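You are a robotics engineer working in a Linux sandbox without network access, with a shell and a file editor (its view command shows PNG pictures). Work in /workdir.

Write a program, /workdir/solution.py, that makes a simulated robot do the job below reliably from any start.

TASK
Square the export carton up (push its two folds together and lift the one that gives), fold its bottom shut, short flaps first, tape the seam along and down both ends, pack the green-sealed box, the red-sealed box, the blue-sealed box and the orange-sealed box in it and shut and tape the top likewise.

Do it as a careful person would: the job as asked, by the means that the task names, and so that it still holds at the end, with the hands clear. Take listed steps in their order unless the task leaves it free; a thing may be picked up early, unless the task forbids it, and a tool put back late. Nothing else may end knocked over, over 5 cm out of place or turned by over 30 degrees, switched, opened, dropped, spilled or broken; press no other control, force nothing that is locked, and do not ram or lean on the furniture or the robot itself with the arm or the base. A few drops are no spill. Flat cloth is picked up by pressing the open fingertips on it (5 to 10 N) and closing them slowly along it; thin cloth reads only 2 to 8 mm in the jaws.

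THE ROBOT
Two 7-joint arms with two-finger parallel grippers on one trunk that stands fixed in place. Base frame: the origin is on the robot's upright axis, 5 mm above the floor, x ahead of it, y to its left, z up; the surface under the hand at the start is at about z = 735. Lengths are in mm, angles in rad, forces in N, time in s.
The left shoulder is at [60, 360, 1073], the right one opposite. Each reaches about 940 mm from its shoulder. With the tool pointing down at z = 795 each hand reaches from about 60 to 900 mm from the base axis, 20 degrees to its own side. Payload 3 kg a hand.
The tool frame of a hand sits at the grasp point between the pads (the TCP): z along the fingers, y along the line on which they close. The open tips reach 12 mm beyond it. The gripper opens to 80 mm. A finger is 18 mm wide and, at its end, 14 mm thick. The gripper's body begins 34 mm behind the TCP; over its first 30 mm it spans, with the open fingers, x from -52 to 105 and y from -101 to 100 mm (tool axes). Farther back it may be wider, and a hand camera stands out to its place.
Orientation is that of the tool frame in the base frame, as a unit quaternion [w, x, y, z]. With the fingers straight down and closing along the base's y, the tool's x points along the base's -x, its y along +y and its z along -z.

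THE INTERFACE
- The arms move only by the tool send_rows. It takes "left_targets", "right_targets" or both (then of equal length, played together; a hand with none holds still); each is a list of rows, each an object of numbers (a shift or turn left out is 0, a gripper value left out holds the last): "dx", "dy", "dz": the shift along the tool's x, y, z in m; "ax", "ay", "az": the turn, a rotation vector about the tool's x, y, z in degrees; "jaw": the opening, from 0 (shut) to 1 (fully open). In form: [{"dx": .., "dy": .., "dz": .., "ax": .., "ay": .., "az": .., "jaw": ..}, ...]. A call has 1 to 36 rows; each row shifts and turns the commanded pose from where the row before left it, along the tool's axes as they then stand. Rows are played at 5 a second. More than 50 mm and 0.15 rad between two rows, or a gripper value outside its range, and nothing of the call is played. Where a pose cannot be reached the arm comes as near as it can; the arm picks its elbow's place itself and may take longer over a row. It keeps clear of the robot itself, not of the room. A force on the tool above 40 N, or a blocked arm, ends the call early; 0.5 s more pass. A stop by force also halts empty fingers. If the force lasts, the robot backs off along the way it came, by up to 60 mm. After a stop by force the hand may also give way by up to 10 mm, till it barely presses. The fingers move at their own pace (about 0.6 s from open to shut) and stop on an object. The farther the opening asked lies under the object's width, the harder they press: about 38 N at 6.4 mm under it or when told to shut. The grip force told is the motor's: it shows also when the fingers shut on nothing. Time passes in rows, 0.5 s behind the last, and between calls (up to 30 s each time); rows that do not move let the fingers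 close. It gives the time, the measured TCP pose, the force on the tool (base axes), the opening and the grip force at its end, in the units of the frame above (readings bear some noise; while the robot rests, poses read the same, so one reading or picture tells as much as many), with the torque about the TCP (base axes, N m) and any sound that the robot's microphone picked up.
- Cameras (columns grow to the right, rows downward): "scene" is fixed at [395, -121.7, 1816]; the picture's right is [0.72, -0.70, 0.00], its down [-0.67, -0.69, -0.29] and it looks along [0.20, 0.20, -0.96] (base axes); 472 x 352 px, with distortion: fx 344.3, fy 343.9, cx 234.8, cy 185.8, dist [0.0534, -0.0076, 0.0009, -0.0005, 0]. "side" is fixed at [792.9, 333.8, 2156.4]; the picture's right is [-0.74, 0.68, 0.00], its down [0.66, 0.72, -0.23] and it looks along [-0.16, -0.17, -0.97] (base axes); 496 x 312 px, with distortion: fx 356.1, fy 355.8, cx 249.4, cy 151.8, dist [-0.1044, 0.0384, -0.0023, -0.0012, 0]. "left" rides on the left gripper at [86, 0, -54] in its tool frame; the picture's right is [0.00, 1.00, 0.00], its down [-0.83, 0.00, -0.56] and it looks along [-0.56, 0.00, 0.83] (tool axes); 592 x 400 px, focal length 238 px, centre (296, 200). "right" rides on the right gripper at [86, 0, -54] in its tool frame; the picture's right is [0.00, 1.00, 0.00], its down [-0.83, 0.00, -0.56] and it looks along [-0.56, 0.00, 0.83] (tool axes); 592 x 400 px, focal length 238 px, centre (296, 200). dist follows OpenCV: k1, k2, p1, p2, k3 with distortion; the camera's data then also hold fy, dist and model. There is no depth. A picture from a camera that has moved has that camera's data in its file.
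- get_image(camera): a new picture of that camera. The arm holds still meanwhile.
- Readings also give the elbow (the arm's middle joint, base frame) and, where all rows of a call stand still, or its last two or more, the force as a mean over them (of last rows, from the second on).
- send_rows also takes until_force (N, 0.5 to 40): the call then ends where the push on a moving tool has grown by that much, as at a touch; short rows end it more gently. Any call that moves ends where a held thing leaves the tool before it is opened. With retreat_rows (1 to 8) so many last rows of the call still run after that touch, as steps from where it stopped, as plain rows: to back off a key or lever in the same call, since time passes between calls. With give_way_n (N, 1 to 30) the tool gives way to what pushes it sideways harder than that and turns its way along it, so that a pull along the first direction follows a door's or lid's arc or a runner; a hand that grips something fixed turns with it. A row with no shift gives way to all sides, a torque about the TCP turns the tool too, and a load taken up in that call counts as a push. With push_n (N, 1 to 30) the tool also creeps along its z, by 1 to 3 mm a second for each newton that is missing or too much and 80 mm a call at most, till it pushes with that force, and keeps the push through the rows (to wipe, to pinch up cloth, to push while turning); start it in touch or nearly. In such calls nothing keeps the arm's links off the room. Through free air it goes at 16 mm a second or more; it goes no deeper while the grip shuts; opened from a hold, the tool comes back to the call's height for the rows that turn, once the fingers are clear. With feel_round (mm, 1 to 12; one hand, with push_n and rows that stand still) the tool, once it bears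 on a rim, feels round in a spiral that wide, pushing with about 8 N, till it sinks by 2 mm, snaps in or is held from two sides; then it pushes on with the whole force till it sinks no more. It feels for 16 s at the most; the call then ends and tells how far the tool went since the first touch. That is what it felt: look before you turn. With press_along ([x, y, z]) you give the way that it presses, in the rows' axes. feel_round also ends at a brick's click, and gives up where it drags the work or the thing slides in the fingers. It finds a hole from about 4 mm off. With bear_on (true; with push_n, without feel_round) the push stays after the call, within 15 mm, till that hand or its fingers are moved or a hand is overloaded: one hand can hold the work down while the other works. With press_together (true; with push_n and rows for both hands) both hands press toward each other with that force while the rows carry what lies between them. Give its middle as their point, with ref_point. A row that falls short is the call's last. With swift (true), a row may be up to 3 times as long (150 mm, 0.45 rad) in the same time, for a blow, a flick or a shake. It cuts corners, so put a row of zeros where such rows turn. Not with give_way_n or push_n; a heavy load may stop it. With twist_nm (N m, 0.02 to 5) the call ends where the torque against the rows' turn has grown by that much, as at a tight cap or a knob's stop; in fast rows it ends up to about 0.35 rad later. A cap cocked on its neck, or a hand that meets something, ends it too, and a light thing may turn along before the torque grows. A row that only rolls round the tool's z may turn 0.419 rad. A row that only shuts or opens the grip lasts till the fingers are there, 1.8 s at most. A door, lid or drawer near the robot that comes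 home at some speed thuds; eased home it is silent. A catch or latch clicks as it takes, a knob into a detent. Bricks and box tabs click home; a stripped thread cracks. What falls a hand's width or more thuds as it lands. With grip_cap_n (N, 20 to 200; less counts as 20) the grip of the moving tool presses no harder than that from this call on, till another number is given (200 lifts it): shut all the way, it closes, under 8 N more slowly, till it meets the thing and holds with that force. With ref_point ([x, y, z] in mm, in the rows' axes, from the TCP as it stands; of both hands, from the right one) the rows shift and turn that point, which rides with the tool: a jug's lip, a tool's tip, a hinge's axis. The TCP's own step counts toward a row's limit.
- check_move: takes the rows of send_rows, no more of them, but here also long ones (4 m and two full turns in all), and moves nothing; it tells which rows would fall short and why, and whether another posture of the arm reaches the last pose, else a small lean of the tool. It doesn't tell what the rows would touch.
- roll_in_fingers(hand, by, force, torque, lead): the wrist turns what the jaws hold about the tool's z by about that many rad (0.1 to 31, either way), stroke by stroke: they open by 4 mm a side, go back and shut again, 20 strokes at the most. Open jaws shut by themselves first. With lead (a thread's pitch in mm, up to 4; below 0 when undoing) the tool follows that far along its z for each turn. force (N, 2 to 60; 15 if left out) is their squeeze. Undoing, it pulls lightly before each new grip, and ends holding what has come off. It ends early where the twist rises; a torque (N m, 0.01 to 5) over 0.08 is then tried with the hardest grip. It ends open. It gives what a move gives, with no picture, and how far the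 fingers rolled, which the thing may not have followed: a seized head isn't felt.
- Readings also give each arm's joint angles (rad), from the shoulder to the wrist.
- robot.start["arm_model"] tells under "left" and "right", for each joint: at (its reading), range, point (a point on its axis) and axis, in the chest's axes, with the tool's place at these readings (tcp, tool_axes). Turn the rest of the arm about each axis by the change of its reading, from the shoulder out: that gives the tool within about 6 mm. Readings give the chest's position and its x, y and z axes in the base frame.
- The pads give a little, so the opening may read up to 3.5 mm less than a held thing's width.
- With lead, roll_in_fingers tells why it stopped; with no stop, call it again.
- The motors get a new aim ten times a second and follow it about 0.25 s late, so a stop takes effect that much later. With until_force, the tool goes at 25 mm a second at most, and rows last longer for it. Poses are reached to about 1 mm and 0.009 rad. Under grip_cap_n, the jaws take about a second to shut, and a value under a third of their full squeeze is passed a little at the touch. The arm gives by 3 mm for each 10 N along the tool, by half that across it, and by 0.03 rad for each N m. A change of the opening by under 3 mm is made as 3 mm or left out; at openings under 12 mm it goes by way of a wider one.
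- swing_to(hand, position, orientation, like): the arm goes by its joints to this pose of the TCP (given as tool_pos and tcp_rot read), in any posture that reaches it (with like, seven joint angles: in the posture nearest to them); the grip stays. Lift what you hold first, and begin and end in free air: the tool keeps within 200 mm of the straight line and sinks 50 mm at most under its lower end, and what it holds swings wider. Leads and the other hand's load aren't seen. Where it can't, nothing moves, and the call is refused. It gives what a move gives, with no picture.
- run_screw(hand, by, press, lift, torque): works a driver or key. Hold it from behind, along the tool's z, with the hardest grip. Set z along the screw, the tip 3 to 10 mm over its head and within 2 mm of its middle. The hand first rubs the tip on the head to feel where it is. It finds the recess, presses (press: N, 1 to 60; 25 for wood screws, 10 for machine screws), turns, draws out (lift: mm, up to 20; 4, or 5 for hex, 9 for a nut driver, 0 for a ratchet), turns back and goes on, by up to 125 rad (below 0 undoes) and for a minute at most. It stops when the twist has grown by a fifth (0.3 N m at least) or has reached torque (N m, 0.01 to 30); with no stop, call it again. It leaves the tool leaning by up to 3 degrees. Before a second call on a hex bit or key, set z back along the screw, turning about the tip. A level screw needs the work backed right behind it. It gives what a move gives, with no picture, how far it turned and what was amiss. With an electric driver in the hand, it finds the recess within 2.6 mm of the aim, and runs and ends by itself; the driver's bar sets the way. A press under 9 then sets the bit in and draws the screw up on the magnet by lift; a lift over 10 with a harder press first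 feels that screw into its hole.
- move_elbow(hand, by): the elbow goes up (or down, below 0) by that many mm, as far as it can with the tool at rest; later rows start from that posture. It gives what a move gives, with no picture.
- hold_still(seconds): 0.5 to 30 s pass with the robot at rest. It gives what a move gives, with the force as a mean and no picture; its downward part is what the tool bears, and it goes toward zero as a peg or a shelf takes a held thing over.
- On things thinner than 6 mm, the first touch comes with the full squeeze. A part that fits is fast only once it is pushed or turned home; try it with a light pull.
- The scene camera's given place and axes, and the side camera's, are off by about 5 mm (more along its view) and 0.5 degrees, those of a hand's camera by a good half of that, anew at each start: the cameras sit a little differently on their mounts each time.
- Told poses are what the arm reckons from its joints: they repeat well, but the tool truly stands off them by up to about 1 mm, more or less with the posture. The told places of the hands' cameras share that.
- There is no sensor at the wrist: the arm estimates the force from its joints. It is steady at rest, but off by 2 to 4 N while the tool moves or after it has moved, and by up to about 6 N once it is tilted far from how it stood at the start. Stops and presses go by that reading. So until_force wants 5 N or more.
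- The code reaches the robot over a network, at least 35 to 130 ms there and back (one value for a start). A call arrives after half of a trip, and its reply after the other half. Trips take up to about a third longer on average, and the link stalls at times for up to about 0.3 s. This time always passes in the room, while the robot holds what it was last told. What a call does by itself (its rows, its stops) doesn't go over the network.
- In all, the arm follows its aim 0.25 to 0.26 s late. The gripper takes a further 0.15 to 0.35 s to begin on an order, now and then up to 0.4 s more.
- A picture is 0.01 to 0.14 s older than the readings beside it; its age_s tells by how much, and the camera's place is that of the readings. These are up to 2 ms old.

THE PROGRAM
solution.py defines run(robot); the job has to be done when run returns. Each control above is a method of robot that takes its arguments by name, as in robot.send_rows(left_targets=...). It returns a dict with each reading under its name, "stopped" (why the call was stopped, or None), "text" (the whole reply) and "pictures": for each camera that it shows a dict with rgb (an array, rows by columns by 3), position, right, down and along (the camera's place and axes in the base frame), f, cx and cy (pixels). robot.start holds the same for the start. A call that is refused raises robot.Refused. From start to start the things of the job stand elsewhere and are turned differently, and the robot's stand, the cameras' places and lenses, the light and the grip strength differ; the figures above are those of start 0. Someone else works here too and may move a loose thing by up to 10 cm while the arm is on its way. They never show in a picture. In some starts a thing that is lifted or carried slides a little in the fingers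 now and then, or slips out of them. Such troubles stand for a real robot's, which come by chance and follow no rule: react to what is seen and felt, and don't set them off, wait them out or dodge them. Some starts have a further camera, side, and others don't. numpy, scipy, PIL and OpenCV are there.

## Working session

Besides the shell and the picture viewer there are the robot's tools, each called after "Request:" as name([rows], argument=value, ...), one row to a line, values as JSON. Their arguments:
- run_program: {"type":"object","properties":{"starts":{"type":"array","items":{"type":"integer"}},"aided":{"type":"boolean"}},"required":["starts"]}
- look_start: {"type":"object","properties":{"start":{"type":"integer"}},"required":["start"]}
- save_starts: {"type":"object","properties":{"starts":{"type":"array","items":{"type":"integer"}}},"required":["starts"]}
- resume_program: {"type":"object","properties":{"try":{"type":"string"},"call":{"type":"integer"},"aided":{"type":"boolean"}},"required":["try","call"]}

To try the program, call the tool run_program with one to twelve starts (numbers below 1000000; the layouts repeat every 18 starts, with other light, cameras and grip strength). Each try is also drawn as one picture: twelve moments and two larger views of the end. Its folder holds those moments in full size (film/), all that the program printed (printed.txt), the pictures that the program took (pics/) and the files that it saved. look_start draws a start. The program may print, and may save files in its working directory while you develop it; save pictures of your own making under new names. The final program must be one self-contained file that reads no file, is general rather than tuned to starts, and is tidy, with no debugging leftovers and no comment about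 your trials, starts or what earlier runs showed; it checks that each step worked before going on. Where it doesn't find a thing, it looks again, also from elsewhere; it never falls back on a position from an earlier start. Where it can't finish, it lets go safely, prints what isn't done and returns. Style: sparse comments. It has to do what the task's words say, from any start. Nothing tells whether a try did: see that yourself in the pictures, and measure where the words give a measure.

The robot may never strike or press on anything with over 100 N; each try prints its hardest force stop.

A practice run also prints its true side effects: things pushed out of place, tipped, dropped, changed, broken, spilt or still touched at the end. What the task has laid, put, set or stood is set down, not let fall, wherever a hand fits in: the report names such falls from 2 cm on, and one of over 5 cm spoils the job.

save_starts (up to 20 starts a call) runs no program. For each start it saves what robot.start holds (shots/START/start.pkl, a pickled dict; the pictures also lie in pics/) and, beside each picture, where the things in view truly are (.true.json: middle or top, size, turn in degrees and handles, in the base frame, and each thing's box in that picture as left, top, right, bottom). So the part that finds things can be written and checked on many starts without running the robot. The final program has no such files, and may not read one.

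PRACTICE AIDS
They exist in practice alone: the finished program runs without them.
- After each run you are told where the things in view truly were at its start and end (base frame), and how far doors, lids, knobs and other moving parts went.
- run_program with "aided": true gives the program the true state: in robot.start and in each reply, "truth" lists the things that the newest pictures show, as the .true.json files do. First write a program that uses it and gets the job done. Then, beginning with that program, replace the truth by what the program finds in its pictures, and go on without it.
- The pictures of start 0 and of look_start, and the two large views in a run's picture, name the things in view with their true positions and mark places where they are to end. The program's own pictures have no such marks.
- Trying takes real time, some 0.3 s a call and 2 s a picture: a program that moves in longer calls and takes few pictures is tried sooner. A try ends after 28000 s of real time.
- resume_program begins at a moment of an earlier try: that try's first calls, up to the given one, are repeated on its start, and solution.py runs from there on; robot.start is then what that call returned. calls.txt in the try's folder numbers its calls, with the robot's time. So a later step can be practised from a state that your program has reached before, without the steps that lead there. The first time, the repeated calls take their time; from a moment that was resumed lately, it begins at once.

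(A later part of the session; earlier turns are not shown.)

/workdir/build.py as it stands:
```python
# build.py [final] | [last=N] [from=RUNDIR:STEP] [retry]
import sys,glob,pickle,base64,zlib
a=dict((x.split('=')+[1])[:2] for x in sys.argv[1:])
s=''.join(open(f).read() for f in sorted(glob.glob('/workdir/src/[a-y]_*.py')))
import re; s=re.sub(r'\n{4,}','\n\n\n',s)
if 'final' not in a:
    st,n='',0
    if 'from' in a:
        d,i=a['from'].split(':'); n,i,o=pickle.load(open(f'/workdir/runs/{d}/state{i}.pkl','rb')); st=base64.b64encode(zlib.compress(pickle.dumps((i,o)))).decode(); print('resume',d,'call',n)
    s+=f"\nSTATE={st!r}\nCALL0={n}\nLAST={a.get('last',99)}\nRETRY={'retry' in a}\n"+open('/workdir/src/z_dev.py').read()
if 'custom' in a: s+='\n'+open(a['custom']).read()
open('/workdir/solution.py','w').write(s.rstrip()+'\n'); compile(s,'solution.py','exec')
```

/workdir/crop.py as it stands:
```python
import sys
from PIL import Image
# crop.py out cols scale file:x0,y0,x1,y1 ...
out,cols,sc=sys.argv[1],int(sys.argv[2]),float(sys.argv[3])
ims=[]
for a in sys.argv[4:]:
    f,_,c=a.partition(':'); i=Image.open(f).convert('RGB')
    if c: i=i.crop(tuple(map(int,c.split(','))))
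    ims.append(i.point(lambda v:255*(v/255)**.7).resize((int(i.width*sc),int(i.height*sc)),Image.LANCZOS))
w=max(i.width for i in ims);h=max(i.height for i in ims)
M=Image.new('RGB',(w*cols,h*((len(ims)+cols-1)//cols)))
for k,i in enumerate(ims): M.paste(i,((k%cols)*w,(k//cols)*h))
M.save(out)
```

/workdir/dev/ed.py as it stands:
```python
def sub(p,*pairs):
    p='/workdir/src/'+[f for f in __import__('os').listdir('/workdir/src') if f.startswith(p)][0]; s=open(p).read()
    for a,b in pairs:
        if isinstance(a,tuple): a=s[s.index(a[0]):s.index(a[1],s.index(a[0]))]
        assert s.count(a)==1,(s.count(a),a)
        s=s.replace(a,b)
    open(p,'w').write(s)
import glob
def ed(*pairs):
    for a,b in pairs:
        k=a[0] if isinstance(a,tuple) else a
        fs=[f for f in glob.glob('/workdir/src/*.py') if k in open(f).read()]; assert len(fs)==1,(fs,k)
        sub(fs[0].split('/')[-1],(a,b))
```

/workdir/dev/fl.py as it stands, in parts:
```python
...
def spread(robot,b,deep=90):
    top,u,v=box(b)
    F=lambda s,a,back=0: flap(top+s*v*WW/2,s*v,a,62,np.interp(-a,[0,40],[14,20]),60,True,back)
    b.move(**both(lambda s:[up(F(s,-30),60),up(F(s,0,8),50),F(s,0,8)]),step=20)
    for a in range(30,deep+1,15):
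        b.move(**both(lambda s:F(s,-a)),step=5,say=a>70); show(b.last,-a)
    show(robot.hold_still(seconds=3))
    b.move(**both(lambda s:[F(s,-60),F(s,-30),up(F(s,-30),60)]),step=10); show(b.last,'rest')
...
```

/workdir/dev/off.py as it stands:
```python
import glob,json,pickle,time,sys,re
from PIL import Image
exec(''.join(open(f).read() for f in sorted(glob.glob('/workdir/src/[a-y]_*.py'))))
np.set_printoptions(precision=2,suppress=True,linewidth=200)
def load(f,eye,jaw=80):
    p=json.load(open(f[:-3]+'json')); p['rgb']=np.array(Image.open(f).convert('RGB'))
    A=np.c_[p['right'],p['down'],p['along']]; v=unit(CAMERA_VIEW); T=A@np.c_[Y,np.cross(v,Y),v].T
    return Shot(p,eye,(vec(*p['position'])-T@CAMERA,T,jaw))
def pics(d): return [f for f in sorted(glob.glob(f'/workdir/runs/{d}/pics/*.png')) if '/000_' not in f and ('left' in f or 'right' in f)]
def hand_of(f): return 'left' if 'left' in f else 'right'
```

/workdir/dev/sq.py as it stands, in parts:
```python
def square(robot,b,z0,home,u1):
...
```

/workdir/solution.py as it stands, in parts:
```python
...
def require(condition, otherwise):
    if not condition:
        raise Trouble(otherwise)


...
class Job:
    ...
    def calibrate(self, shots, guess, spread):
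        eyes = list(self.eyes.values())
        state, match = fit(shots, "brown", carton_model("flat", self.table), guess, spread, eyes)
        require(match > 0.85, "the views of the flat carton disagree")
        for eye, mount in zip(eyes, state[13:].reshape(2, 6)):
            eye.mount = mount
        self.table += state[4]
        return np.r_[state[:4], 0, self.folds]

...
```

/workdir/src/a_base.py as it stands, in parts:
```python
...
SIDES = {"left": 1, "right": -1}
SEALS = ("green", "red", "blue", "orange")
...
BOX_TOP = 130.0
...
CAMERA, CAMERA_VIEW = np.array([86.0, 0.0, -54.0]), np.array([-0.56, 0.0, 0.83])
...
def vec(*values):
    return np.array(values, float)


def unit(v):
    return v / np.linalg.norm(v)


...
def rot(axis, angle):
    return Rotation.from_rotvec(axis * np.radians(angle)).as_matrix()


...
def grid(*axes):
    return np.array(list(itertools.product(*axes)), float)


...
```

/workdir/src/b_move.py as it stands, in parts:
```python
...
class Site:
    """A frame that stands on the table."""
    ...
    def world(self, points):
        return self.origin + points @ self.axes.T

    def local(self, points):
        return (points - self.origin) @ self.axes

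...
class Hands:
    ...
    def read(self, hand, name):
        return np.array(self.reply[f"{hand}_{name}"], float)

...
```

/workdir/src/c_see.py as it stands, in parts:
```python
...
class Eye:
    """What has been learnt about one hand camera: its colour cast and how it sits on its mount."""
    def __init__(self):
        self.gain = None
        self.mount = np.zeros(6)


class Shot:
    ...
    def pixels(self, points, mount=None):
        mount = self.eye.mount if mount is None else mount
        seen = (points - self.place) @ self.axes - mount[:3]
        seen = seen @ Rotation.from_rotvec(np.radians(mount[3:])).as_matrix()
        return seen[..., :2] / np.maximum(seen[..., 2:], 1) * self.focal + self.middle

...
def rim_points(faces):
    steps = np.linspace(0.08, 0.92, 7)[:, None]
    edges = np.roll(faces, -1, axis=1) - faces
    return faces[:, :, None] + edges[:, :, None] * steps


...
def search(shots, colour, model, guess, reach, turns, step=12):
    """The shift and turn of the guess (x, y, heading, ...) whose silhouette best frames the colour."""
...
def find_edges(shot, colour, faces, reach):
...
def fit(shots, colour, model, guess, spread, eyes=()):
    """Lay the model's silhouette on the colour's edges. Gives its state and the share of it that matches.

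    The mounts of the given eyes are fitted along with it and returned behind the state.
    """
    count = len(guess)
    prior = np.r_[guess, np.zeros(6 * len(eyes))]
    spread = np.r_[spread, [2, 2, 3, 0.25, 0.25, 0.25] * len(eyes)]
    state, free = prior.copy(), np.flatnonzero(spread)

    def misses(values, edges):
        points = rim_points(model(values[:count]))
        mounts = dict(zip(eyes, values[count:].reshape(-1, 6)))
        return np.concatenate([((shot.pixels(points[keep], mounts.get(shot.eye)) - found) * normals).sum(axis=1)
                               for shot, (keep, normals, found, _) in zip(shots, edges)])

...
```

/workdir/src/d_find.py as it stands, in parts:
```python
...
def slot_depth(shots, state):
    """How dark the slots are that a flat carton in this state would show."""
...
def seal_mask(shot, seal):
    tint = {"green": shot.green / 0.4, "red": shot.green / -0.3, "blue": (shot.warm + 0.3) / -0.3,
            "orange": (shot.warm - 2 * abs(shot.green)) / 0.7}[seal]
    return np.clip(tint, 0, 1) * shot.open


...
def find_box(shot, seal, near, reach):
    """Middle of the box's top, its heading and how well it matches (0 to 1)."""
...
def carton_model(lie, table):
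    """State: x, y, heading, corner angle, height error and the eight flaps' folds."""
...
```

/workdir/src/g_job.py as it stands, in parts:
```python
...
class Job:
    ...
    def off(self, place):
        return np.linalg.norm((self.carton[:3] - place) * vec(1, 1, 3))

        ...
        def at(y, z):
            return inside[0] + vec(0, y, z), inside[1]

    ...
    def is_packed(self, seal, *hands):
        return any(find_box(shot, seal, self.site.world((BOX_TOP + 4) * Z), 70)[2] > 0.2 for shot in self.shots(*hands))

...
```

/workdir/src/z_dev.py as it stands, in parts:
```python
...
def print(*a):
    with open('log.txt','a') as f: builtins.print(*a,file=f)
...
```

View /workdir/v/a.png

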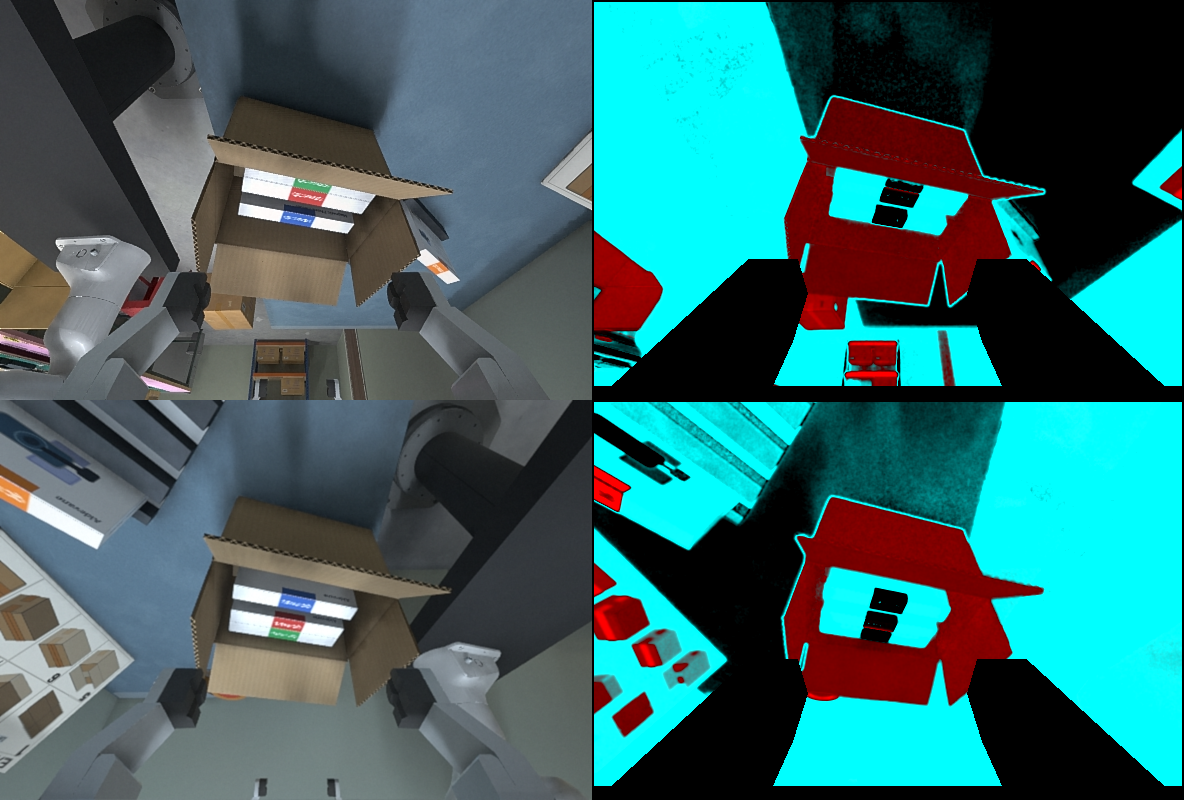

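```bash
cd /workdir && sed -n 1,144p src/z_dev.py | grep -n "pkl" ; cat > dev/t17.py <<'EOF'
exec(open('/workdir/dev/off.py').read())
d='134_start201'
P=pics(d); eyes={h:Eye() for h in SIDES}
for f in P[:2]: load(f,eyes[hand_of(f)])
shots=[load(f'/workdir/runs/{d}/pics/{n}.png',eyes[hand_of(n)]) for n in ('468_left','469_right')]
c=(shots[0].place+shots[1].place)/2; c[2]=738+134
for s in shots:
    for seal in SEALS:
        p,t,sc=find_box(s,seal,c,70); print(seal,p-c,t,round(sc,2),s.pixels(p),round(float(s.at(s.warm-2*abs(s.green),p[None])[0]),2))
EOF
python3 dev/t17.py; ls runs | tail -30 | tr '\n' ' '; ls runs/133_start125
```

```text
88:        pickle.dump(([(x.place,x.eye.gain,x.eye.mount,x.hand) for x in shots],fit.last[0][3],fit.last[0][4],s,self.lie,self.table,t),open(f'see{self.hands.robot.pics}.pkl','wb'))
121:        pickle.dump((robot.n,i,pack(job.__dict__)),open(f'state{i}.pkl','wb'))
green [13. 37.  0.] 167 0.26 [309.4  189.79] 0.22
red [11. 23.  0.] 171 0.8 [306.33 197.3 ] -0.02
blue [  5. -23.   0.] 171 0.85 [297.86 218.97] -0.58
orange [-75.  71.   0.] 141 0.15 [237.79 162.43] 0.28
green [13. 67.  0.] 171 0.76 [283.64 234.6 ] -0.99
red [ 9. 37.  0.] 171 0.72 [287.64 223.08] 0.01
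blue [ 1. -7.  0.] 169 0.78 [295.99 203.59] -0.6
orange [-75. -61.   0.] 87 0.2 [361.97 178.16] 0.32
125_start65 126_start65 127_start65 128_start65 130_start65 131_start103 132_start118 132_start119 132_start120 132_start121 132_start122 132_start123 132_start124 132_start65 133_start125 133_start126 133_start127 133_start128 133_start129 133_start130 133_start131 133_start132 133_start133 133_start134 134_start201 134_start202 134_start203 134_start204 134_start205 134_start206 calls.txt
film
film.png
log.txt
pics
printed.txt
q.txt
see14.pkl
see16.pkl
see18.pkl
see20.pkl
see22.pkl
see23.pkl
see25.pkl
see27.pkl
see29.pkl
see31.pkl
see33.pkl
see35.pkl
see37.pkl
see39.pkl
see41.pkl
see49.pkl
see53.pkl
see55.pkl
see57.pkl
see59.pkl
see6.pkl
see61.pkl
see64.pkl
see67.pkl
see70.pkl
see73.pkl
see75.pkl
see77.pkl
see79.pkl
see8.pkl
see81.pkl
see83.pkl
see85.pkl
see93.pkl
solution.py
state0.pkl
state1.pkl
state10.pkl
state11.pkl
state12.pkl
state13.pkl
state14.pkl
state15.pkl
state16.pkl
state17.pkl
state18.pkl
state2.pkl
state3.pkl
state4.pkl
state5.pkl
state6.pkl
state7.pkl
state8.pkl
state9.pkl
```

```bash
cd /workdir && sed -n 96,144p src/z_dev.py; grep -n "packed\|is_packed" src/z_dev.py; grep -n "pack\b\|pack \|packed" runs/133_start125/log.txt | head -12
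```

```text
        if t:
            c,R,th=true_carton(t); yaw=heading(R[:,1])-90 if self.lie=='lying' else heading(R[:,0])
            yield 'err'; yield np.r_[(vec(*s[:2],0)-c*FLAT)@rot(Z,s[2])[:,:2],wrap(s[2]-yaw,180)]; yield f'th{th:.0f} z{c[2]-self.table:.1f}'
            yield ' '.join(f"{''.join(w[0] for w in n.split()[:2])}{v['now']:.0f}" for n,v in sorted(t.items()) if 'flap' in n and abs(v['now'])>2.5 and abs(v['now']-90)>1)
    def gun(self,t,*a):
        yield self.gun; g=t.get('red tape gun')
        if g: yield 'err'; yield (self.gun-vec(*g['centre'][:2],g['yaw']))@rot(Z,g['yaw']); yield f"z{g['centre'][2]-self.table:.1f} tilt{g['tilt']}"
    def box(self,t,shots,seal,*a):
        p,a=self.boxes[seal]; yield seal; yield I(np.r_[p,a]); g=t.get(seal+'-sealed box')
        if g: yield 'err'; yield (p-g['centre']-63*Z)@rot(Z,a)
    wrap_('measure_carton',carton); wrap_('calibrate',carton); wrap_('see_gun',gun); wrap_('see_fallen_gun',gun); wrap_('see_box',box)
def run(robot):
    global JOB
    spy_on(); robot=Spy(robot)
    if STATE:
        JOB=job=Job.__new__(Job); first,d=pickle.loads(zlib.decompress(base64.b64decode(STATE))); job.__dict__=unpack(d); job.hands.robot=robot; job.hands.reply=robot.start if 'left_force' in robot.start else job.hands.reply
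    else: JOB=job=Job(robot); first=0
    for k,v in dict(gun_tried=np.zeros(3),slant_error={},gun_home=job.gun,gun_taken=False,tape_laid=False).items(): job.__dict__.setdefault(k,v)
    job.failures=Trouble,robot.Refused; job.bearings=itertools.cycle((120,40,170,80,0))
    if 'custom' in globals():
        job.hands.aim={h:job.hands.pose(h) for h in SIDES}
        try: return custom(job)
        except Exception: print(traceback.format_exc()); return
    for i,(name,step) in enumerate(job.steps()):
        if i<first: continue
        pickle.dump((robot.n,i,pack(job.__dict__)),open(f'state{i}.pkl','wb'))
        if i>LAST: break
        print('==',i,name,'call',robot.n,'t',job.hands.reply['time_s'],job.work if i==4 else '')
        try:
            if RETRY:
                if not job.attempt(name,step): print('FAILED',name); return
            else: step()
        except Exception as e:
            print('FAILED',name,repr(e) if isinstance(e,Trouble) else traceback.format_exc())
            for c in('left','right','scene'): robot.get_image(camera=c)
            return
    print('DONE t',job.hands.reply['time_s'])
def pack(o):
    if isinstance(o,dict): return {k:pack(v) if k not in('robot','pictures','survey','failures','bearings') else [] for k,v in o.items()}
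    if isinstance(o,(list,tuple)): return type(o)(pack(v) for v in o)
    if type(o).__name__ in('Hands','Eye','Site','Room','ArmModel'): return {'__cls':type(o).__name__,**pack(o.__dict__)}
    return o
def unpack(o):
    if isinstance(o,dict):
        d={k:unpack(v) for k,v in o.items() if k!='__cls'}
        if '__cls' not in o: return d
        c=globals()[o['__cls']]; x=c.__new__(c); x.__dict__=d; return x
    if isinstance(o,(list,tuple)): return type(o)(unpack(v) for v in o)
    return o
284:== 12 pack the green-sealed box call 294 t 595.9 
285:  295 pack l F[0 0 -1] w80.0 
286:  296 pack WALL[173 160 96] swing l F[2 1 -2] w80.0 
287:  297 pack WALL[173 160 96] l F[2 1 -2] w80.0 
292:  302 pack WALL[173 160 97] swing r F[1 1 0] w80.0 
293:  303 pack WALL[173 160 97] r F[-1 0 -1] w46.0 
294:  304 pack WALL[173 160 97] r F[0 1 -1] w46.0 
295:  305 pack WALL[173 160 97] r F[-1 1 0] w24.5 
296:  306 pack WALL[173 160 97] r F[-2 3 -3] w24.5 
297:  307 pack WALL[173 160 97] r F[-2 2 -1] w24.5 
299:  309 pack WALL[173 160 97] r F[-1 2 -2] w24.5 
300:  310 pack WALL[173 160 97] r F[0 1 0] w24.5 
```

```bash
cd /workdir && cat > dev/t18.py <<'EOF'
exec(open('/workdir/dev/off.py').read())
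import os
pos={s:[] for s in SEALS}; neg={s:[] for s in SEALS}; st={s:[] for s in SEALS}; val=[]; brown=[]; stand={s:[] for s in SEALS}
for D in sorted(sum((glob.glob(f'/workdir/runs/{n}_*') for n in sys.argv[1:]),[])):
    d=os.path.basename(D)
    if not os.path.exists(D+'/state16.pkl'): continue
    S=pickle.load(open(D+'/state16.pkl','rb'))[2]; S0=pickle.load(open(D+'/state12.pkl','rb'))[2]
    eyes={h:Eye() for h in SIDES}
    for h in SIDES: eyes[h].gain,eyes[h].mount=S['eyes'][h]['gain'],S['eyes'][h]['mount']
    site=Site(*S['carton'][:3],S['table']); c=site.world((BOX_TOP+4)*Z); k=0; after=0
    for f in pics(d):
        p=json.load(open(f[:-3]+'json')); A=np.c_[p['right'],p['down'],p['along']]; v=unit(CAMERA_VIEW); T=A@np.c_[Y,np.cross(v,Y),v].T
        tcp=site.local(vec(*p['position'])-T@CAMERA)
        if k<4 and abs(tcp[2]-300)<7 and np.linalg.norm(tcp[:2])<45 and abs((T[:,1])@site.axes[:,1])>.995:
            s=load(f,eyes[hand_of(f)],29)
            for i,seal in enumerate(SEALS):
                q,t,sc=find_box(s,seal,c,70); (pos if i<=k else neg)[seal].append(sc)
                if i==k==3: val.append(np.median(s.at(s.warm-2*abs(s.green),q+grid(range(-20,21,4),range(-9,10,3),(0,))@rot(Z,t).T)))
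            brown.append(np.median(s.at(s.warm-2*abs(s.green),site.world(grid(range(-80,81,10),(-76,76),(140,150))))))
            k+=1
        elif k==4 and after<2:
            s=load(f,eyes[hand_of(f)],80); after+=1
            for seal in SEALS: st[seal].append(find_box(s,seal,c,70)[2])
for seal in SEALS:
    print(seal,len(pos[seal]),'pos',np.sort(pos[seal])[:4],'neg',np.sort(neg[seal])[-4:],'station',np.sort(np.reshape(st[seal],(-1,2)).max(1))[:4])
print(np.sort(val),np.sort(brown))
EOF
python3 dev/t18.py 132 133
```

```text
green 72 pos [0.61 0.64 0.64 0.65] neg [] station [0.62 0.64 0.64 0.65]
red 54 pos [0.49 0.5  0.5  0.5 ] neg [0.02 0.02 0.02 0.03] station [0.44 0.45 0.46 0.47]
blue 36 pos [0.55 0.55 0.65 0.65] neg [0. 0. 0. 0.] station [0.6  0.66 0.66 0.67]
orange 18 pos [0.66 0.74 0.76 0.76] neg [0.24 0.24 0.26 0.29] station [0.75 0.76 0.78 0.79]
[0.59 0.63 0.64 0.64 0.65 0.66 0.67 0.68 0.69 0.72 0.72 0.72 0.73 0.73 0.75 0.77 0.8  0.81] [0.31 0.32 0.33 0.33 0.33 0.33 0.33 0.34 0.34 0.34 0.34 0.34 0.34 0.34 0.34 0.34 0.35 0.35 0.35 0.35 0.35 0.35 0.35 0.35 0.35 0.35 0.35 0.35 0.35 0.35 0.35 0.35 0.35 0.35 0.35 0.35 0.35 0.36 0.36
 0.36 0.36 0.36 0.36 0.36 0.36 0.36 0.36 0.36 0.36 0.36 0.36 0.36 0.36 0.37 0.37 0.37 0.37 0.37 0.37 0.37 0.37 0.37 0.37 0.37 0.37 0.38 0.38 0.38 0.38 0.38 0.38 0.39]
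```

```bash
cd /workdir && python3 - <<'EOF'
exec(open('/workdir/dev/ed.py').read())
ed(('"orange": (shot.warm - 2 * abs(shot.green)) / 0.7}[seal]','"orange": (shot.warm - 2 * abs(shot.green) - 0.3) / 0.3}[seal]'))
EOF
cat > dev/t19.py <<'EOF'
exec(open('/workdir/dev/off.py').read())
import os
out=[]; seen=set()
for D in sorted(glob.glob('/workdir/runs/*_start*'),reverse=True):
    d=os.path.basename(D); n=d.split('_')[1]
    if n in seen or not os.path.exists(D+'/state3.pkl') or not os.path.exists(D+'/state0.pkl'): continue
    try:
        S=pickle.load(open(D+'/state3.pkl','rb'))[2]
        e=Eye(); e.gain,e.mount=S['eyes']['right']['gain'],S['eyes']['right']['mount']
        f=[f for f in pics(d) if 'right' in f][4]
    except Exception as x: continue
    seen.add(n); s=load(f,e); top=S['boxes']['orange'][0]; near=np.mean([b[0] for b in S['boxes'].values()],0)
    q,t,sc=find_box(s,'orange',near,260); out.append((round(sc,2),round(np.linalg.norm(q-top),1),d))
print(len(out),sorted(out)[:6],sorted(out,key=lambda o:-o[1])[:4])
EOF
(python3 dev/t18.py 132 133 | head -4) & python3 dev/t19.py; wait; python3 dev/t17.py | grep orange
```

```text
56 [(np.float32(0.21), np.float64(21.4), '112_start28'), (np.float32(0.22), np.float64(325.4), '112_start117'), (np.float32(0.24), np.float64(353.1), '090_start8'), (np.float32(0.25), np.float64(353.4), '133_start134'), (np.float32(0.43), np.float64(3.0), '132_start120'), (np.float32(0.45), np.float64(2.1), '113_start16')] [(np.float32(0.25), np.float64(353.4), '133_start134'), (np.float32(0.24), np.float64(353.1), '090_start8'), (np.float32(0.22), np.float64(325.4), '112_start117'), (np.float32(0.21), np.float64(21.4), '112_start28')]
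green 72 pos [0.61 0.64 0.64 0.65] neg [] station [0.62 0.64 0.64 0.65]
red 54 pos [0.49 0.5  0.5  0.5 ] neg [0.02 0.02 0.02 0.03] station [0.44 0.45 0.46 0.47]
blue 36 pos [0.55 0.55 0.65 0.65] neg [0. 0. 0. 0.] station [0.6  0.66 0.66 0.67]
orange 18 pos [0.62 0.68 0.71 0.72] neg [0.12 0.12 0.12 0.16] station [0.72 0.74 0.75 0.76]
orange [-75.  41.   0.] 165 0.01 [239.44 181.85] 0.28
orange [-73. -75.   0.] 85 0.04 [363.9  169.14] 0.32
```

```bash
cd /workdir && grep -n '"orange"' src/d_find.py && cat > dev/t20.py <<'EOF'
exec(open('/workdir/dev/off.py').read())
new=seal_mask
def old(shot,seal): return np.clip((shot.warm-2*abs(shot.green))/.7,0,1)*shot.open
for d in '112_start28 112_start117 090_start8 133_start134 132_start120 113_start16'.split():
    S=pickle.load(open(f'/workdir/runs/{d}/state3.pkl','rb'))[2]
    e=Eye(); e.gain,e.mount=S['eyes']['right']['gain'],S['eyes']['right']['mount']
    top=S['boxes']['orange'][0]; row=[]
    for f in [f for f in pics(d) if 'right' in f][3:7]:
        s=load(f,e); r=[]
        for seal_mask in (old,new):
            q,t,sc=find_box(s,'orange',top,200); r.append(f'{sc:.2f}@{np.linalg.norm(q-top):.0f}')
        row.append(f[-13:-10]+':'+'/'.join(r))
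    print(d,*row)
EOF
python3 dev/t20.py; for d in 112_start28 112_start117 090_start8 133_start134; do grep -h "Trying" runs/$d/log.txt runs/$d/printed.txt | head -2; done
```

```text
23:            "orange": (shot.warm - 2 * abs(shot.green) - 0.3) / 0.3}[seal]
112_start28 019:0.77@5/0.74@5 041:0.23@22/0.21@21 045:0.71@1/0.69@1 055:0.23@21/0.22@21
112_start117 019:0.05@118/0.00@290 041:0.04@117/0.00@290 045:0.87@1/0.86@1 054:0.04@117/0.00@290
090_start8 019:0.13@203/0.08@203 041:0.14@19/0.11@13 045:0.64@1/0.58@3 054:0.20@8/0.16@6
133_start134 020:0.14@204/0.07@204 042:0.33@5/0.31@5 046:0.80@1/0.77@1 056:0.37@5/0.34@3
132_start120 019:0.62@1/0.55@1 041:0.51@1/0.43@3 045:0.82@1/0.80@1 055:0.74@1/0.66@3
113_start16 019:0.52@3/0.50@3 041:0.50@1/0.44@1 045:0.78@1/0.76@1 054:0.65@1/0.60@1
Trying to pack the orange-sealed box: stopped in row 6 (right hand): the held thing left the tool; the commanded pose is now the measured one
Trying to tape the top: stopped (left hand): the held thing left the tool; the commanded pose is now the measured one
```

```bash
cd /workdir && python3 - <<'EOF'
exec(open('/workdir/dev/ed.py').read())
ed(('self.site.world((BOX_TOP + 4) * Z), 70)[2] > 0.2 for','self.site.world((BOX_TOP + 4) * Z), 70)[2] > 0.3 for'))
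EOF
cat > dev/t21.py <<'EOF'
exec(open('/workdir/dev/off.py').read())
import os
def go(d):
    eyes={h:Eye() for h in SIDES}; shots=[load(f,eyes[hand_of(f)]) for f in pics(d)[:6]]
    model=carton_model('flat',738); spread=np.r_[30,30,10,0,10,np.zeros(8)]
    g=search(shots[:2],'brown',model,np.r_[580,130,0,2.1,0,np.zeros(8)],340,range(-220,-40,6)); s,m=fit(shots[:2],'brown',model,g,spread)
    s[2]=max(s[2]-vec(0,180),key=lambda t:slot_depth(shots[:2],vec(*s[:2],t,738+s[4])))
    s2,m2=fit(shots,'brown',model,s,spread,list(eyes.values()))
    s3,m3=fit(shots,'brown',model,s2[:13],spread,list(eyes.values()))
    sp=spread.copy(); sp[3]=3
    s4,m4=fit(shots,'brown',model,s2[:13],sp,list(eyes.values()))
    sp[5:]=3
    s5,m5=fit(shots,'brown',model,s2[:13],sp,list(eyes.values()))
    print(d,f'{m:.2f} {m2:.2f} {m3:.2f} corner{m4:.2f}/{s4[3]:.1f} flaps{m5:.2f} f{shots[0].focal:.0f}/{shots[1].focal:.0f}',np.round(s2[13:],1))
for D in sorted(sum((glob.glob(f'/workdir/runs/{n}_*') for n in sys.argv[1:]),[])): go(os.path.basename(D))
EOF
python3 dev/t21.py 134 133; cat dev/t15.py
```

```text
133_start125 0.84 0.99 0.99 corner0.99/1.9 flaps0.99 f238/238 [ 0.3  1.   5.7 -0.1 -0.3 -0.   0.8 -0.8 -4.6 -0.2  0.3 -0.2]
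133_start126 0.93 0.98 0.98 corner0.98/2.4 flaps0.98 f238/238 [ 2.4  0.7  1.   0.2  0.1  0.1 -0.5 -2.2  1.   0.2  0.2 -0.1]
133_start127 1.00 0.99 0.99 corner1.00/2.5 flaps1.00 f238/238 [-0.7  2.4 -1.6 -0.   0.   0.  -1.3 -2.  -1.  -0.2 -0.1  0.3]
133_start128 0.99 0.99 0.99 corner0.99/2.0 flaps0.99 f238/238 [-1.   0.1  1.9 -0.1 -0.2  0.3 -0.8  1.7  2.4  0.   0.1  0. ]
133_start129 0.95 0.99 0.99 corner0.98/2.4 flaps0.98 f238/238 [ 1.9  0.2  1.   0.1  0.1 -0.2 -0.4 -1.  -0.7  0.   0.1 -0.3]
133_start130 0.71 0.98 0.98 corner0.98/1.8 flaps0.98 f238/238 [ 0.9 -0.4 -2.3 -0.1 -0.2 -0.1  0.2 -2.8  0.5  0.3  0.  -0. ]
133_start131 1.00 0.98 0.98 corner0.98/2.2 flaps0.98 f238/238 [ 1.8 -0.8 -0.5  0.1 -0.   0.1 -0.5 -0.9  1.  -0.   0.2  0. ]
133_start132 0.75 0.99 0.99 corner0.99/1.6 flaps0.99 f238/238 [ 0.8 -1.2 -2.2  0.2  0.  -0.1 -0.7  0.   2.  -0.1  0.   0.1]
133_start133 0.84 0.98 0.98 corner0.98/2.3 flaps0.98 f238/238 [-0.2 -1.4 -2.2  0.1  0.2  0.1 -0.2 -0.5  1.1  0.  -0.2  0.2]
133_start134 0.71 0.98 0.98 corner0.98/2.3 flaps0.98 f238/238 [ 2.5  1.2 -2.5 -0.1  0.1  0.  -2.8 -1.   4.2 -0.1 -0.1 -0.1]
134_start201 1.00 0.98 0.98 corner0.98/2.2 flaps0.98 f238/238 [-0.3 -0.5 -2.1 -0.2 -0.1  0.  -0.6 -0.3  0.1 -0.1  0.   0. ]
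134_start202 0.64 0.97 0.97 corner0.97/2.1 flaps0.97 f238/238 [-0.9  1.3 -2.2 -0.1 -0.2 -0.1  1.1 -0.2  6.1 -0.2  0.   0.3]
134_start203 0.82 0.98 0.98 corner0.98/2.5 flaps0.98 f238/238 [ 1.7  1.4 -1.1 -0.1  0.1 -0.2 -1.2 -0.1  3.7  0.  -0.1  0.3]
134_start204 0.94 1.00 1.00 corner0.99/1.3 flaps0.99 f238/238 [ 0.7  0.7 -0.1  0.1 -0.2  0.1  0.7 -0.   1.4  0.  -0.1  0.2]
134_start205 0.91 0.99 0.99 corner0.99/1.8 flaps0.99 f238/238 [ 2.2  2.  -1.  -0.1  0.1 -0.2  0.5  0.6  5.4 -0.1 -0.   0.2]
134_start206 0.80 0.84 0.84 corner0.85/2.6 flaps0.85 f238/238 [-2.6  1.4  4.5 -0.3 -0.2 -0.2 -0.8 -1.2 -5.  -0.2 -0.1 -0.1]
exec(open('/workdir/dev/off.py').read())
d='134_start206'
for k0 in (0,6):
  eyes={h:Eye() for h in SIDES}; fs=pics(d)[k0:k0+6]; shots=[load(f,eyes[hand_of(f)]) for f in fs]
  model=carton_model('flat',738); spread=np.r_[30,30,10,0,10,np.zeros(8)]
  s2=np.r_[620.76,186.13,-115.56,2.1,11.13,np.zeros(8)]
  s2,m2=fit(shots,'brown',model,s2,spread,list(eyes.values())); print(m2,s2[:5],s2[13:],[json.load(open(f[:-3]+'json'))['age_s'] for f in fs])
  for e,mt in zip(eyes.values(),s2[13:].reshape(2,6)): e.mount=mt
  for x in shots:
    k,n,f,c=find_edges(x,'brown',model(s2[:13]),5); ms=((x.pixels(rim_points(model(s2[:13]))[k])-f)*n).sum(1); a=np.int32(np.round(np.degrees(np.arctan2(n[:,1],n[:,0]))/30))*30
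    print(x.place,[(int(u),int((a==u).sum()),round(float(np.median(ms[a==u])),1)) for u in np.unique(a) if (a==u).sum()>3])
x=shots[4]; k,n,f,c=find_edges(x,'brown',model(s2[:13]),5); im=np.array(Image.open(fs[4]).convert('RGB'))[...,::-1]; S=4
im=cv2.resize(im,None,fx=S,fy=S,interpolation=cv2.INTER_NEAREST)
for p in x.pixels(rim_points(model(s2[:13]))[k]): cv2.circle(im,tuple(np.int32((p+.5)*S).tolist()),2,(0,0,255),-1)
for p in f: cv2.circle(im,tuple(np.int32((p+.5)*S).tolist()),2,(0,255,0),-1)
cv2.imwrite('/workdir/v/a.png',im[:110*S,195*S:505*S])
```

```bash
cd /workdir && python3 - <<'EOF'
import glob,json
for f in sorted(glob.glob('runs/134_start206/pics/*.json'))[:8]:
    p=json.load(open(f)); print(f[-14:],{k:v for k,v in p.items() if k not in('position','right','down','along')})
EOF
python3 dev/t15.py | head -7; python3 dev/t14.py 134_start206; python3 crop.py v/b.png 3 0.6 $(ls runs/134_start206/pics/*.png | grep -v /000_ | head -6)
```

```text
/000_left.json {'f': 237.6, 'cx': 296.0, 'cy': 200.0, 'age_s': 0.022}
000_right.json {'f': 237.6, 'cx': 296.0, 'cy': 200.0, 'age_s': 0.022}
000_scene.json {'f': 371.5, 'cx': 234.8, 'cy': 185.8, 'fy': 371.1, 'dist': [0.0534, -0.0076, 0.0009, -0.0005, 0], 'model': 'radial', 'age_s': 0.114}
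/000_side.json {'f': 390.3, 'cx': 249.4, 'cy': 151.8, 'fy': 390.0, 'dist': [-0.1044, 0.0384, -0.0023, -0.0012, 0], 'model': 'radial', 'age_s': 0.062}
/004_left.json {'f': 237.6, 'cx': 296.0, 'cy': 200.0, 'age_s': 0.038}
005_right.json {'f': 237.6, 'cx': 296.0, 'cy': 200.0, 'age_s': 0.028}
/008_left.json {'f': 237.6, 'cx': 296.0, 'cy': 200.0, 'age_s': 0.044}
009_right.json {'f': 237.6, 'cx': 296.0, 'cy': 200.0, 'age_s': 0.014}
0.8422273781902552 [ 620.79  186.14 -115.56    2.1    11.22] [-2.61  1.42  4.47 -0.26 -0.22 -0.2  -0.86 -1.13 -5.02 -0.18 -0.08 -0.1 ] [0.038, 0.028, 0.044, 0.014, 0.033, 0.046]
[ 434.5  299.5 1210.4] [(-150, 21, -0.4), (-60, 13, -0.2), (30, 21, -0.2), (120, 14, 0.4)]
[ 434.4 -100.2 1212.4] [(-150, 21, 0.0), (-60, 12, 0.0), (30, 19, 0.0), (120, 5, 0.0)]
[ 454.4  338.9 1097.7] [(-120, 12, 0.2), (0, 20, -1.3), (60, 8, 0.2), (150, 21, -0.2)]
[ 455.   -69.4 1099.3] [(-90, 21, 0.3), (0, 7, -0.2), (90, 17, -0.2), (150, 15, 0.0)]
[ 644.6  354.8 1069.4] [(-90, 36, -2.2), (30, 14, -1.4), (90, 20, -0.2), (180, 12, 0.3)]
[ 644.6  -85.7 1070.7] [(-150, 28, -0.2), (-30, 21, 0.0), (60, 15, -0.2), (120, 18, 0.3)]
134_start206 0.80 0.84 [0.44 0.45 0.44 0.45 0.44 0.45] 69/69/70 57/57/57 57/61/62 60/60/60 46/81/82 82/82/82
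[ 620.76  186.13 -115.56    2.1    11.13] [-2.62  1.42  4.53 -0.26 -0.22 -0.19 -0.83 -1.17 -4.99 -0.18 -0.09 -0.1 ] [array([1.06, 1.  , 0.99], dtype=float32), array([1.02, 1.  , 1.02], dtype=float32)]
```

Request:
save_starts(starts=[206])

```text
shots/206: start.pkl, pics/000_scene.true.json, pics/000_right.true.json, pics/000_left.true.json, pics/000_side.true.json
```

View /workdir/v/b.png

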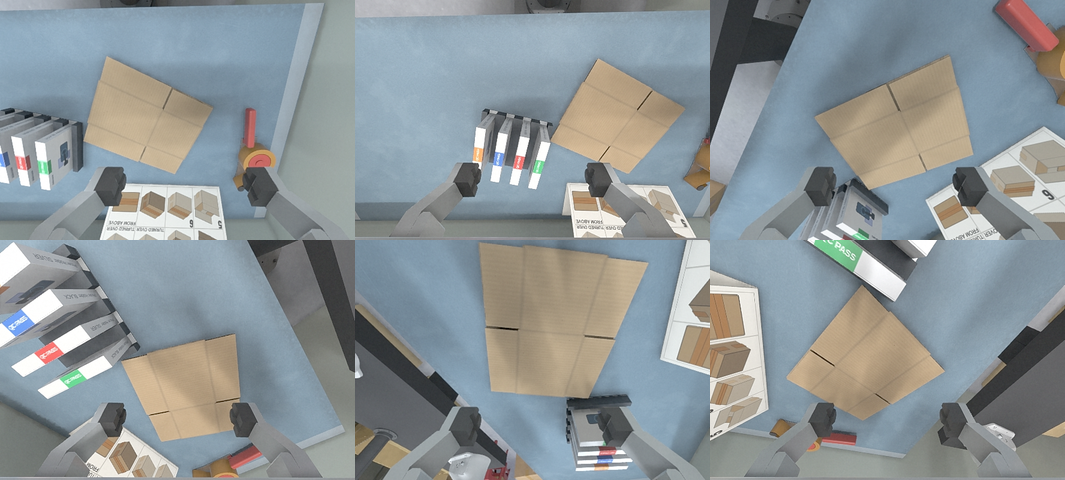

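View /workdir/v/a.png

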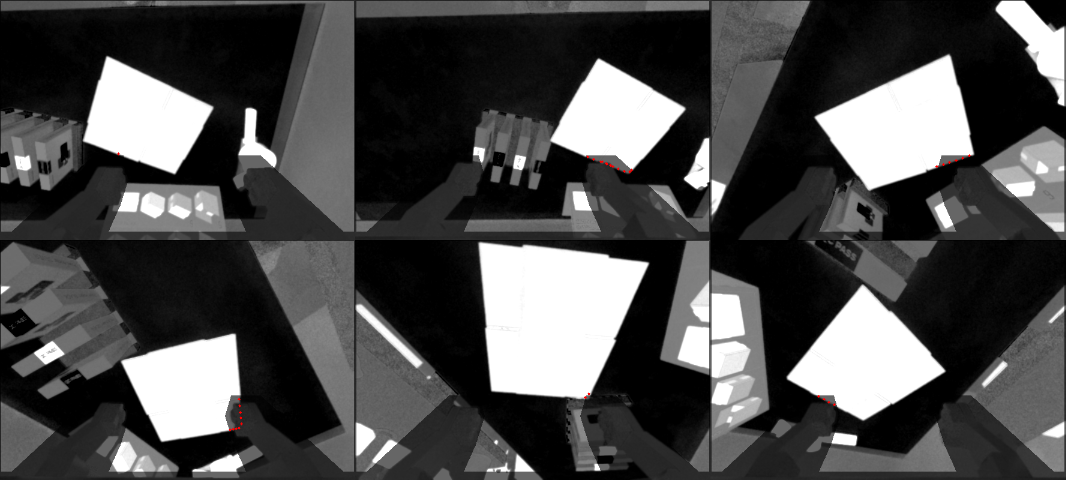

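```bash
cd /workdir && python3 - <<'EOF'
import json
t=json.load(open('shots/206/pics/000_scene.true.json'))
t=t if isinstance(t,list) else t.get('things',t)
for x in t:
    if 'arton' in x['name'] and 'flap' not in x['name'] or 'green' in x['name']: print({k:v for k,v in x.items() if k in('name','centre','middle','top','yaw','size')})
EOF
cat > dev/t22.py <<'EOF'
import glob,json,pickle,time,sys,re,os
from PIL import Image
src=''.join(open(f).read() for f in sorted(glob.glob('/workdir/src/[a-y]_*.py')))
src=src.replace('self.mount = np.zeros(6)','self.mount = np.zeros(10)').replace('np.zeros(6 * len(eyes))','np.zeros(10 * len(eyes))').replace('[2, 2, 3, 0.25, 0.25, 0.25] * len','([2, 2, 3, 0.25, 0.25, 0.25]+EXTRA) * len').replace('reshape(-1, 6)))','reshape(-1, 10)))')
src=src.replace('return seen[..., :2] / np.maximum(seen[..., 2:], 1) * self.focal + self.middle','u=seen[..., :2] / np.maximum(seen[..., 2:], 1); return u*(1+mount[6]/100+mount[7]/100*(u**2).sum(-1,keepdims=True)) * self.focal + self.middle+mount[8:]').replace('np.radians(mount[3:])','np.radians(mount[3:6])')
exec(src); exec('\n'.join(open('/workdir/dev/off.py').read().split('\n')[3:]))
def go(d):
    global EXTRA
    EXTRA=[0,0,0,0]
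    eyes={h:Eye() for h in SIDES}; shots=[load(f,eyes[hand_of(f)]) for f in pics(d)[:6]]
    model=carton_model('flat',738); spread=np.r_[30,30,10,0,10,np.zeros(8)]
    g=search(shots[:2],'brown',model,np.r_[580,130,0,2.1,0,np.zeros(8)],340,range(-220,-40,6)); s,m=fit(shots[:2],'brown',model,g,spread)
    s[2]=max(s[2]-vec(0,180),key=lambda t:slot_depth(shots[:2],vec(*s[:2],t,738+s[4])))
    out=[]
    for EXTRA in ([0,0,0,0],[2,0,0,0],[2,3,0,0],[2,3,3,3]):
        for e in eyes.values(): e.mount=np.zeros(10)
        s2,m2=fit(shots,'brown',model,s,spread,list(eyes.values()))
        for e,mt in zip(eyes.values(),s2[13:].reshape(2,10)): e.mount=mt
        ms=[]
        for x in shots:
            k,n,f,c=find_edges(x,'brown',model(s2[:13]),5); ms+=list(((x.pixels(rim_points(model(s2[:13]))[k])-f)*n).sum(1))
        M=s2[13:].reshape(2,10)
        out.append(f'{m2:.2f} rms{np.sqrt(np.mean(np.minimum(np.square(ms),4))):.2f} h{s2[4]:.1f} z{np.round(M[:,2],1)} {np.round(M[:,6:][:,np.array(EXTRA)>0].T.ravel(),1)}')
    print(d,*out,sep=' | ')
for d in sys.argv[1:]: go(d)
EOF
python3 dev/t22.py 134_start206 134_start202 134_start205 133_start125 133_start134 133_start131
```

```text
{'name': 'green-sealed box', 'centre': [700.0, -84.0, 814.0], 'size': [165.0, 25.0, 126.0], 'yaw': 167.0}
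{'name': 'export carton inside', 'top': [590.0, 283.0, 825.0], 'size': [198.0, 138.0], 'yaw': -116.0}
{'name': 'export carton back wall', 'centre': [588.0, 118.0, 758.0]}
{'name': 'export carton right wall', 'centre': [575.0, 91.0, 751.0]}
{'name': 'export carton left wall', 'centre': [666.0, 280.0, 755.0]}
134_start206 | 0.84 rms0.75 h11.1 z[ 4.5 -5. ] [] | 0.86 rms0.80 h12.2 z[ 1.1 -0.8] [ 0.8 -1.3] | 0.84 rms0.84 h11.3 z[ 0.4 -0.3] [ 0.7 -1.2  1.   0.1] | 0.86 rms0.77 h14.4 z[ 1.3 -1.2] [-0.1 -1.6  1.5  0.1  2.1  0.4 -2.1 -0.8]
134_start202 | 0.97 rms0.44 h-3.4 z[-2.2  6.1] [] | 0.97 rms0.44 h-3.5 z[0.1 3.3] [-0.6  0.8] | 0.97 rms0.44 h-3.4 z[0.1 3.4] [-0.5  0.6 -0.2  0.5] | 0.96 rms0.45 h-2.8 z[0.1 3.3] [-0.6  0.5 -0.2  0.3  0.6 -0.9 -0.5 -0.6]
134_start205 | 0.99 rms0.34 h10.7 z[-1.   5.4] [] | 0.99 rms0.35 h10.0 z[0.8 3. ] [-0.3  0.8] | 0.99 rms0.35 h10.4 z[0.7 2.9] [-0.3  0.8 -0.3 -0.1] | 0.99 rms0.35 h10.6 z[0.7 2.8] [-0.3  0.8 -0.2 -0.  -0.4  0.3 -0.4 -0.4]
133_start125 | 0.99 rms0.41 h3.0 z[ 5.7 -4.6] [] | 0.99 rms0.41 h3.1 z[ 2.7 -0.8] [ 0.8 -1. ] | 0.99 rms0.40 h3.3 z[ 2.1 -1. ] [ 1.1 -0.9 -0.4 -0.1] | 0.98 rms0.35 h4.6 z[ 2.6 -1.2] [ 0.8 -1.1 -0.6 -0.4  0.4 -1.5 -1.  -0.5]
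133_start134 | 0.98 rms0.42 h5.7 z[-2.5  4.2] [] | 0.98 rms0.41 h6.1 z[-1.3  3. ] [-0.5  0.3] | 0.98 rms0.40 h6.2 z[-1.7  2.9] [-0.5  0.4  0.4 -0.3] | 0.98 rms0.40 h5.6 z[-1.2  2.7] [-0.5  0.5  0.4 -0.1 -0.8  0.9 -0.5  0.5]
133_start131 | 0.98 rms0.34 h10.6 z[-0.5  1. ] [] | 0.98 rms0.33 h11.4 z[0.5 1. ] [-0.5 -0.2] | 0.98 rms0.32 h11.3 z[0.2 1.3] [-0.5 -0.1  0.3 -0.3] | 0.98 rms0.32 h11.0 z[-0.4  1.5] [-0.3 -0.   0.2 -0.3 -0.5 -0.5  0.7  0.1]
```

```bash
cd /workdir && cat > dev/t23.py <<'EOF'
exec(open('/workdir/dev/off.py').read())
d='134_start206'
eyes={h:Eye() for h in SIDES}; fs=pics(d)[:6]; shots=[load(f,eyes[hand_of(f)]) for f in fs]
model=carton_model('flat',738); spread=np.r_[30,30,10,0,10,np.zeros(8)]
for flip in (0,180):
    s=np.r_[620.76,186.13,-115.56+flip,2.1,11.13,np.zeros(8)]
    s2,m2=fit(shots,'brown',model,s,spread,list(eyes.values())); print(flip,round(m2,2),s2[:5],s2[13:],slot_depth(shots[:2],vec(*s[:3],749)))
s=np.r_[620.76,186.13,-115.56,2.1,11.13,np.zeros(8)]
for drop in range(6):
    s2,m2=fit([x for i,x in enumerate(shots) if i!=drop],'brown',model,s,spread,list(eyes.values())); print('drop',drop,round(m2,2),s2[:5],s2[13:])
for h in SIDES:
    s2,m2=fit([x for x,f in zip(shots,fs) if h in f],'brown',model,s,spread,[eyes[h]]); print(h,round(m2,2),s2[:5],s2[13:])
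EOF
python3 dev/t23.py; head -12 runs/134_start206/calls.txt
```

```text
0 0.84 [ 620.79  186.14 -115.56    2.1    11.22] [-2.61  1.42  4.47 -0.26 -0.22 -0.2  -0.86 -1.13 -5.02 -0.18 -0.08 -0.1 ] 1.5788956
180 0.59 [621.45 186.21  64.91   2.1   11.75] [-1.26  1.62  6.25 -0.05 -0.12 -0.27 -2.05 -2.08 -8.84 -0.47  0.07 -0.29] 0.028740883
drop 0 0.82 [ 620.95  186.23 -115.61    2.1    10.31] [-2.03  1.44  4.3  -0.14 -0.28 -0.11 -0.84 -1.16 -4.39 -0.15 -0.1  -0.06]
drop 1 0.82 [ 620.82  186.17 -115.55    2.1    11.51] [-2.66  1.47  4.33 -0.27 -0.22 -0.2  -0.48 -1.06 -5.06 -0.19 -0.15 -0.12]
drop 2 0.83 [ 620.79  186.14 -115.57    2.1    11.39] [-2.68  1.54  4.79 -0.28 -0.24 -0.16 -0.78 -0.99 -5.2  -0.18 -0.09 -0.1 ]
drop 3 0.8 [ 620.55  186.03 -115.55    2.1    11.16] [-2.71  1.43  4.34 -0.25 -0.23 -0.19 -0.39 -0.68 -4.98 -0.13 -0.11 -0.13]
drop 4 0.98 [ 620.7   186.48 -115.55    2.1    10.75] [-2.43  1.12  4.7  -0.27 -0.2  -0.16 -0.91 -0.97 -4.64 -0.16 -0.06 -0.12]
drop 5 0.79 [ 620.49  185.95 -115.64    2.1    11.35] [-2.73  1.41  4.12 -0.26 -0.23 -0.15 -1.12 -1.31 -5.11 -0.14 -0.06 -0.04]
left 0.72 [ 620.79  185.49 -115.61    2.1    13.95] [-2.31  1.88  2.67 -0.38 -0.34 -0.15]
right 1.0 [ 620.72  186.67 -115.64    2.1     7.75] [-0.67 -1.75 -2.23 -0.09 -0.09 -0.04]
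1 1.1 s swing_to
2 2.5 s swing_to
3 3.3 s send_rows
4 3.4 s get_image
5 3.5 s get_image
6 6.6 s send_rows
7 6.7 s get_image
8 6.8 s get_image
9 9.2 s send_rows
10 9.2 s get_image
11 9.3 s get_image
12 11.0 s send_rows
```

```bash
cd /workdir && python3 - <<'EOF'
exec(open('/workdir/dev/ed.py').read())
ed(('require(match > 0.85, "the views','require(match > max(0.85 - 0.1 * self.tries, 0.65), "the views'))
EOF
python3 build.py final && cp solution.py final_v3.py && diff final_v2.py final_v3.py
```

```text
481c481
<             "orange": (shot.warm - 2 * abs(shot.green)) / 0.7}[seal]
---
>             "orange": (shot.warm - 2 * abs(shot.green) - 0.3) / 0.3}[seal]
1035c1035
<         require(match > 0.85, "the views of the flat carton disagree")
---
>         require(match > max(0.85 - 0.1 * self.tries, 0.65), "the views of the flat carton disagree")
1614c1614
<         return any(find_box(shot, seal, self.site.world((BOX_TOP + 4) * Z), 70)[2] > 0.2 for shot in self.shots(*hands))
---
>         return any(find_box(shot, seal, self.site.world((BOX_TOP + 4) * Z), 70)[2] > 0.3 for shot in self.shots(*hands))
```

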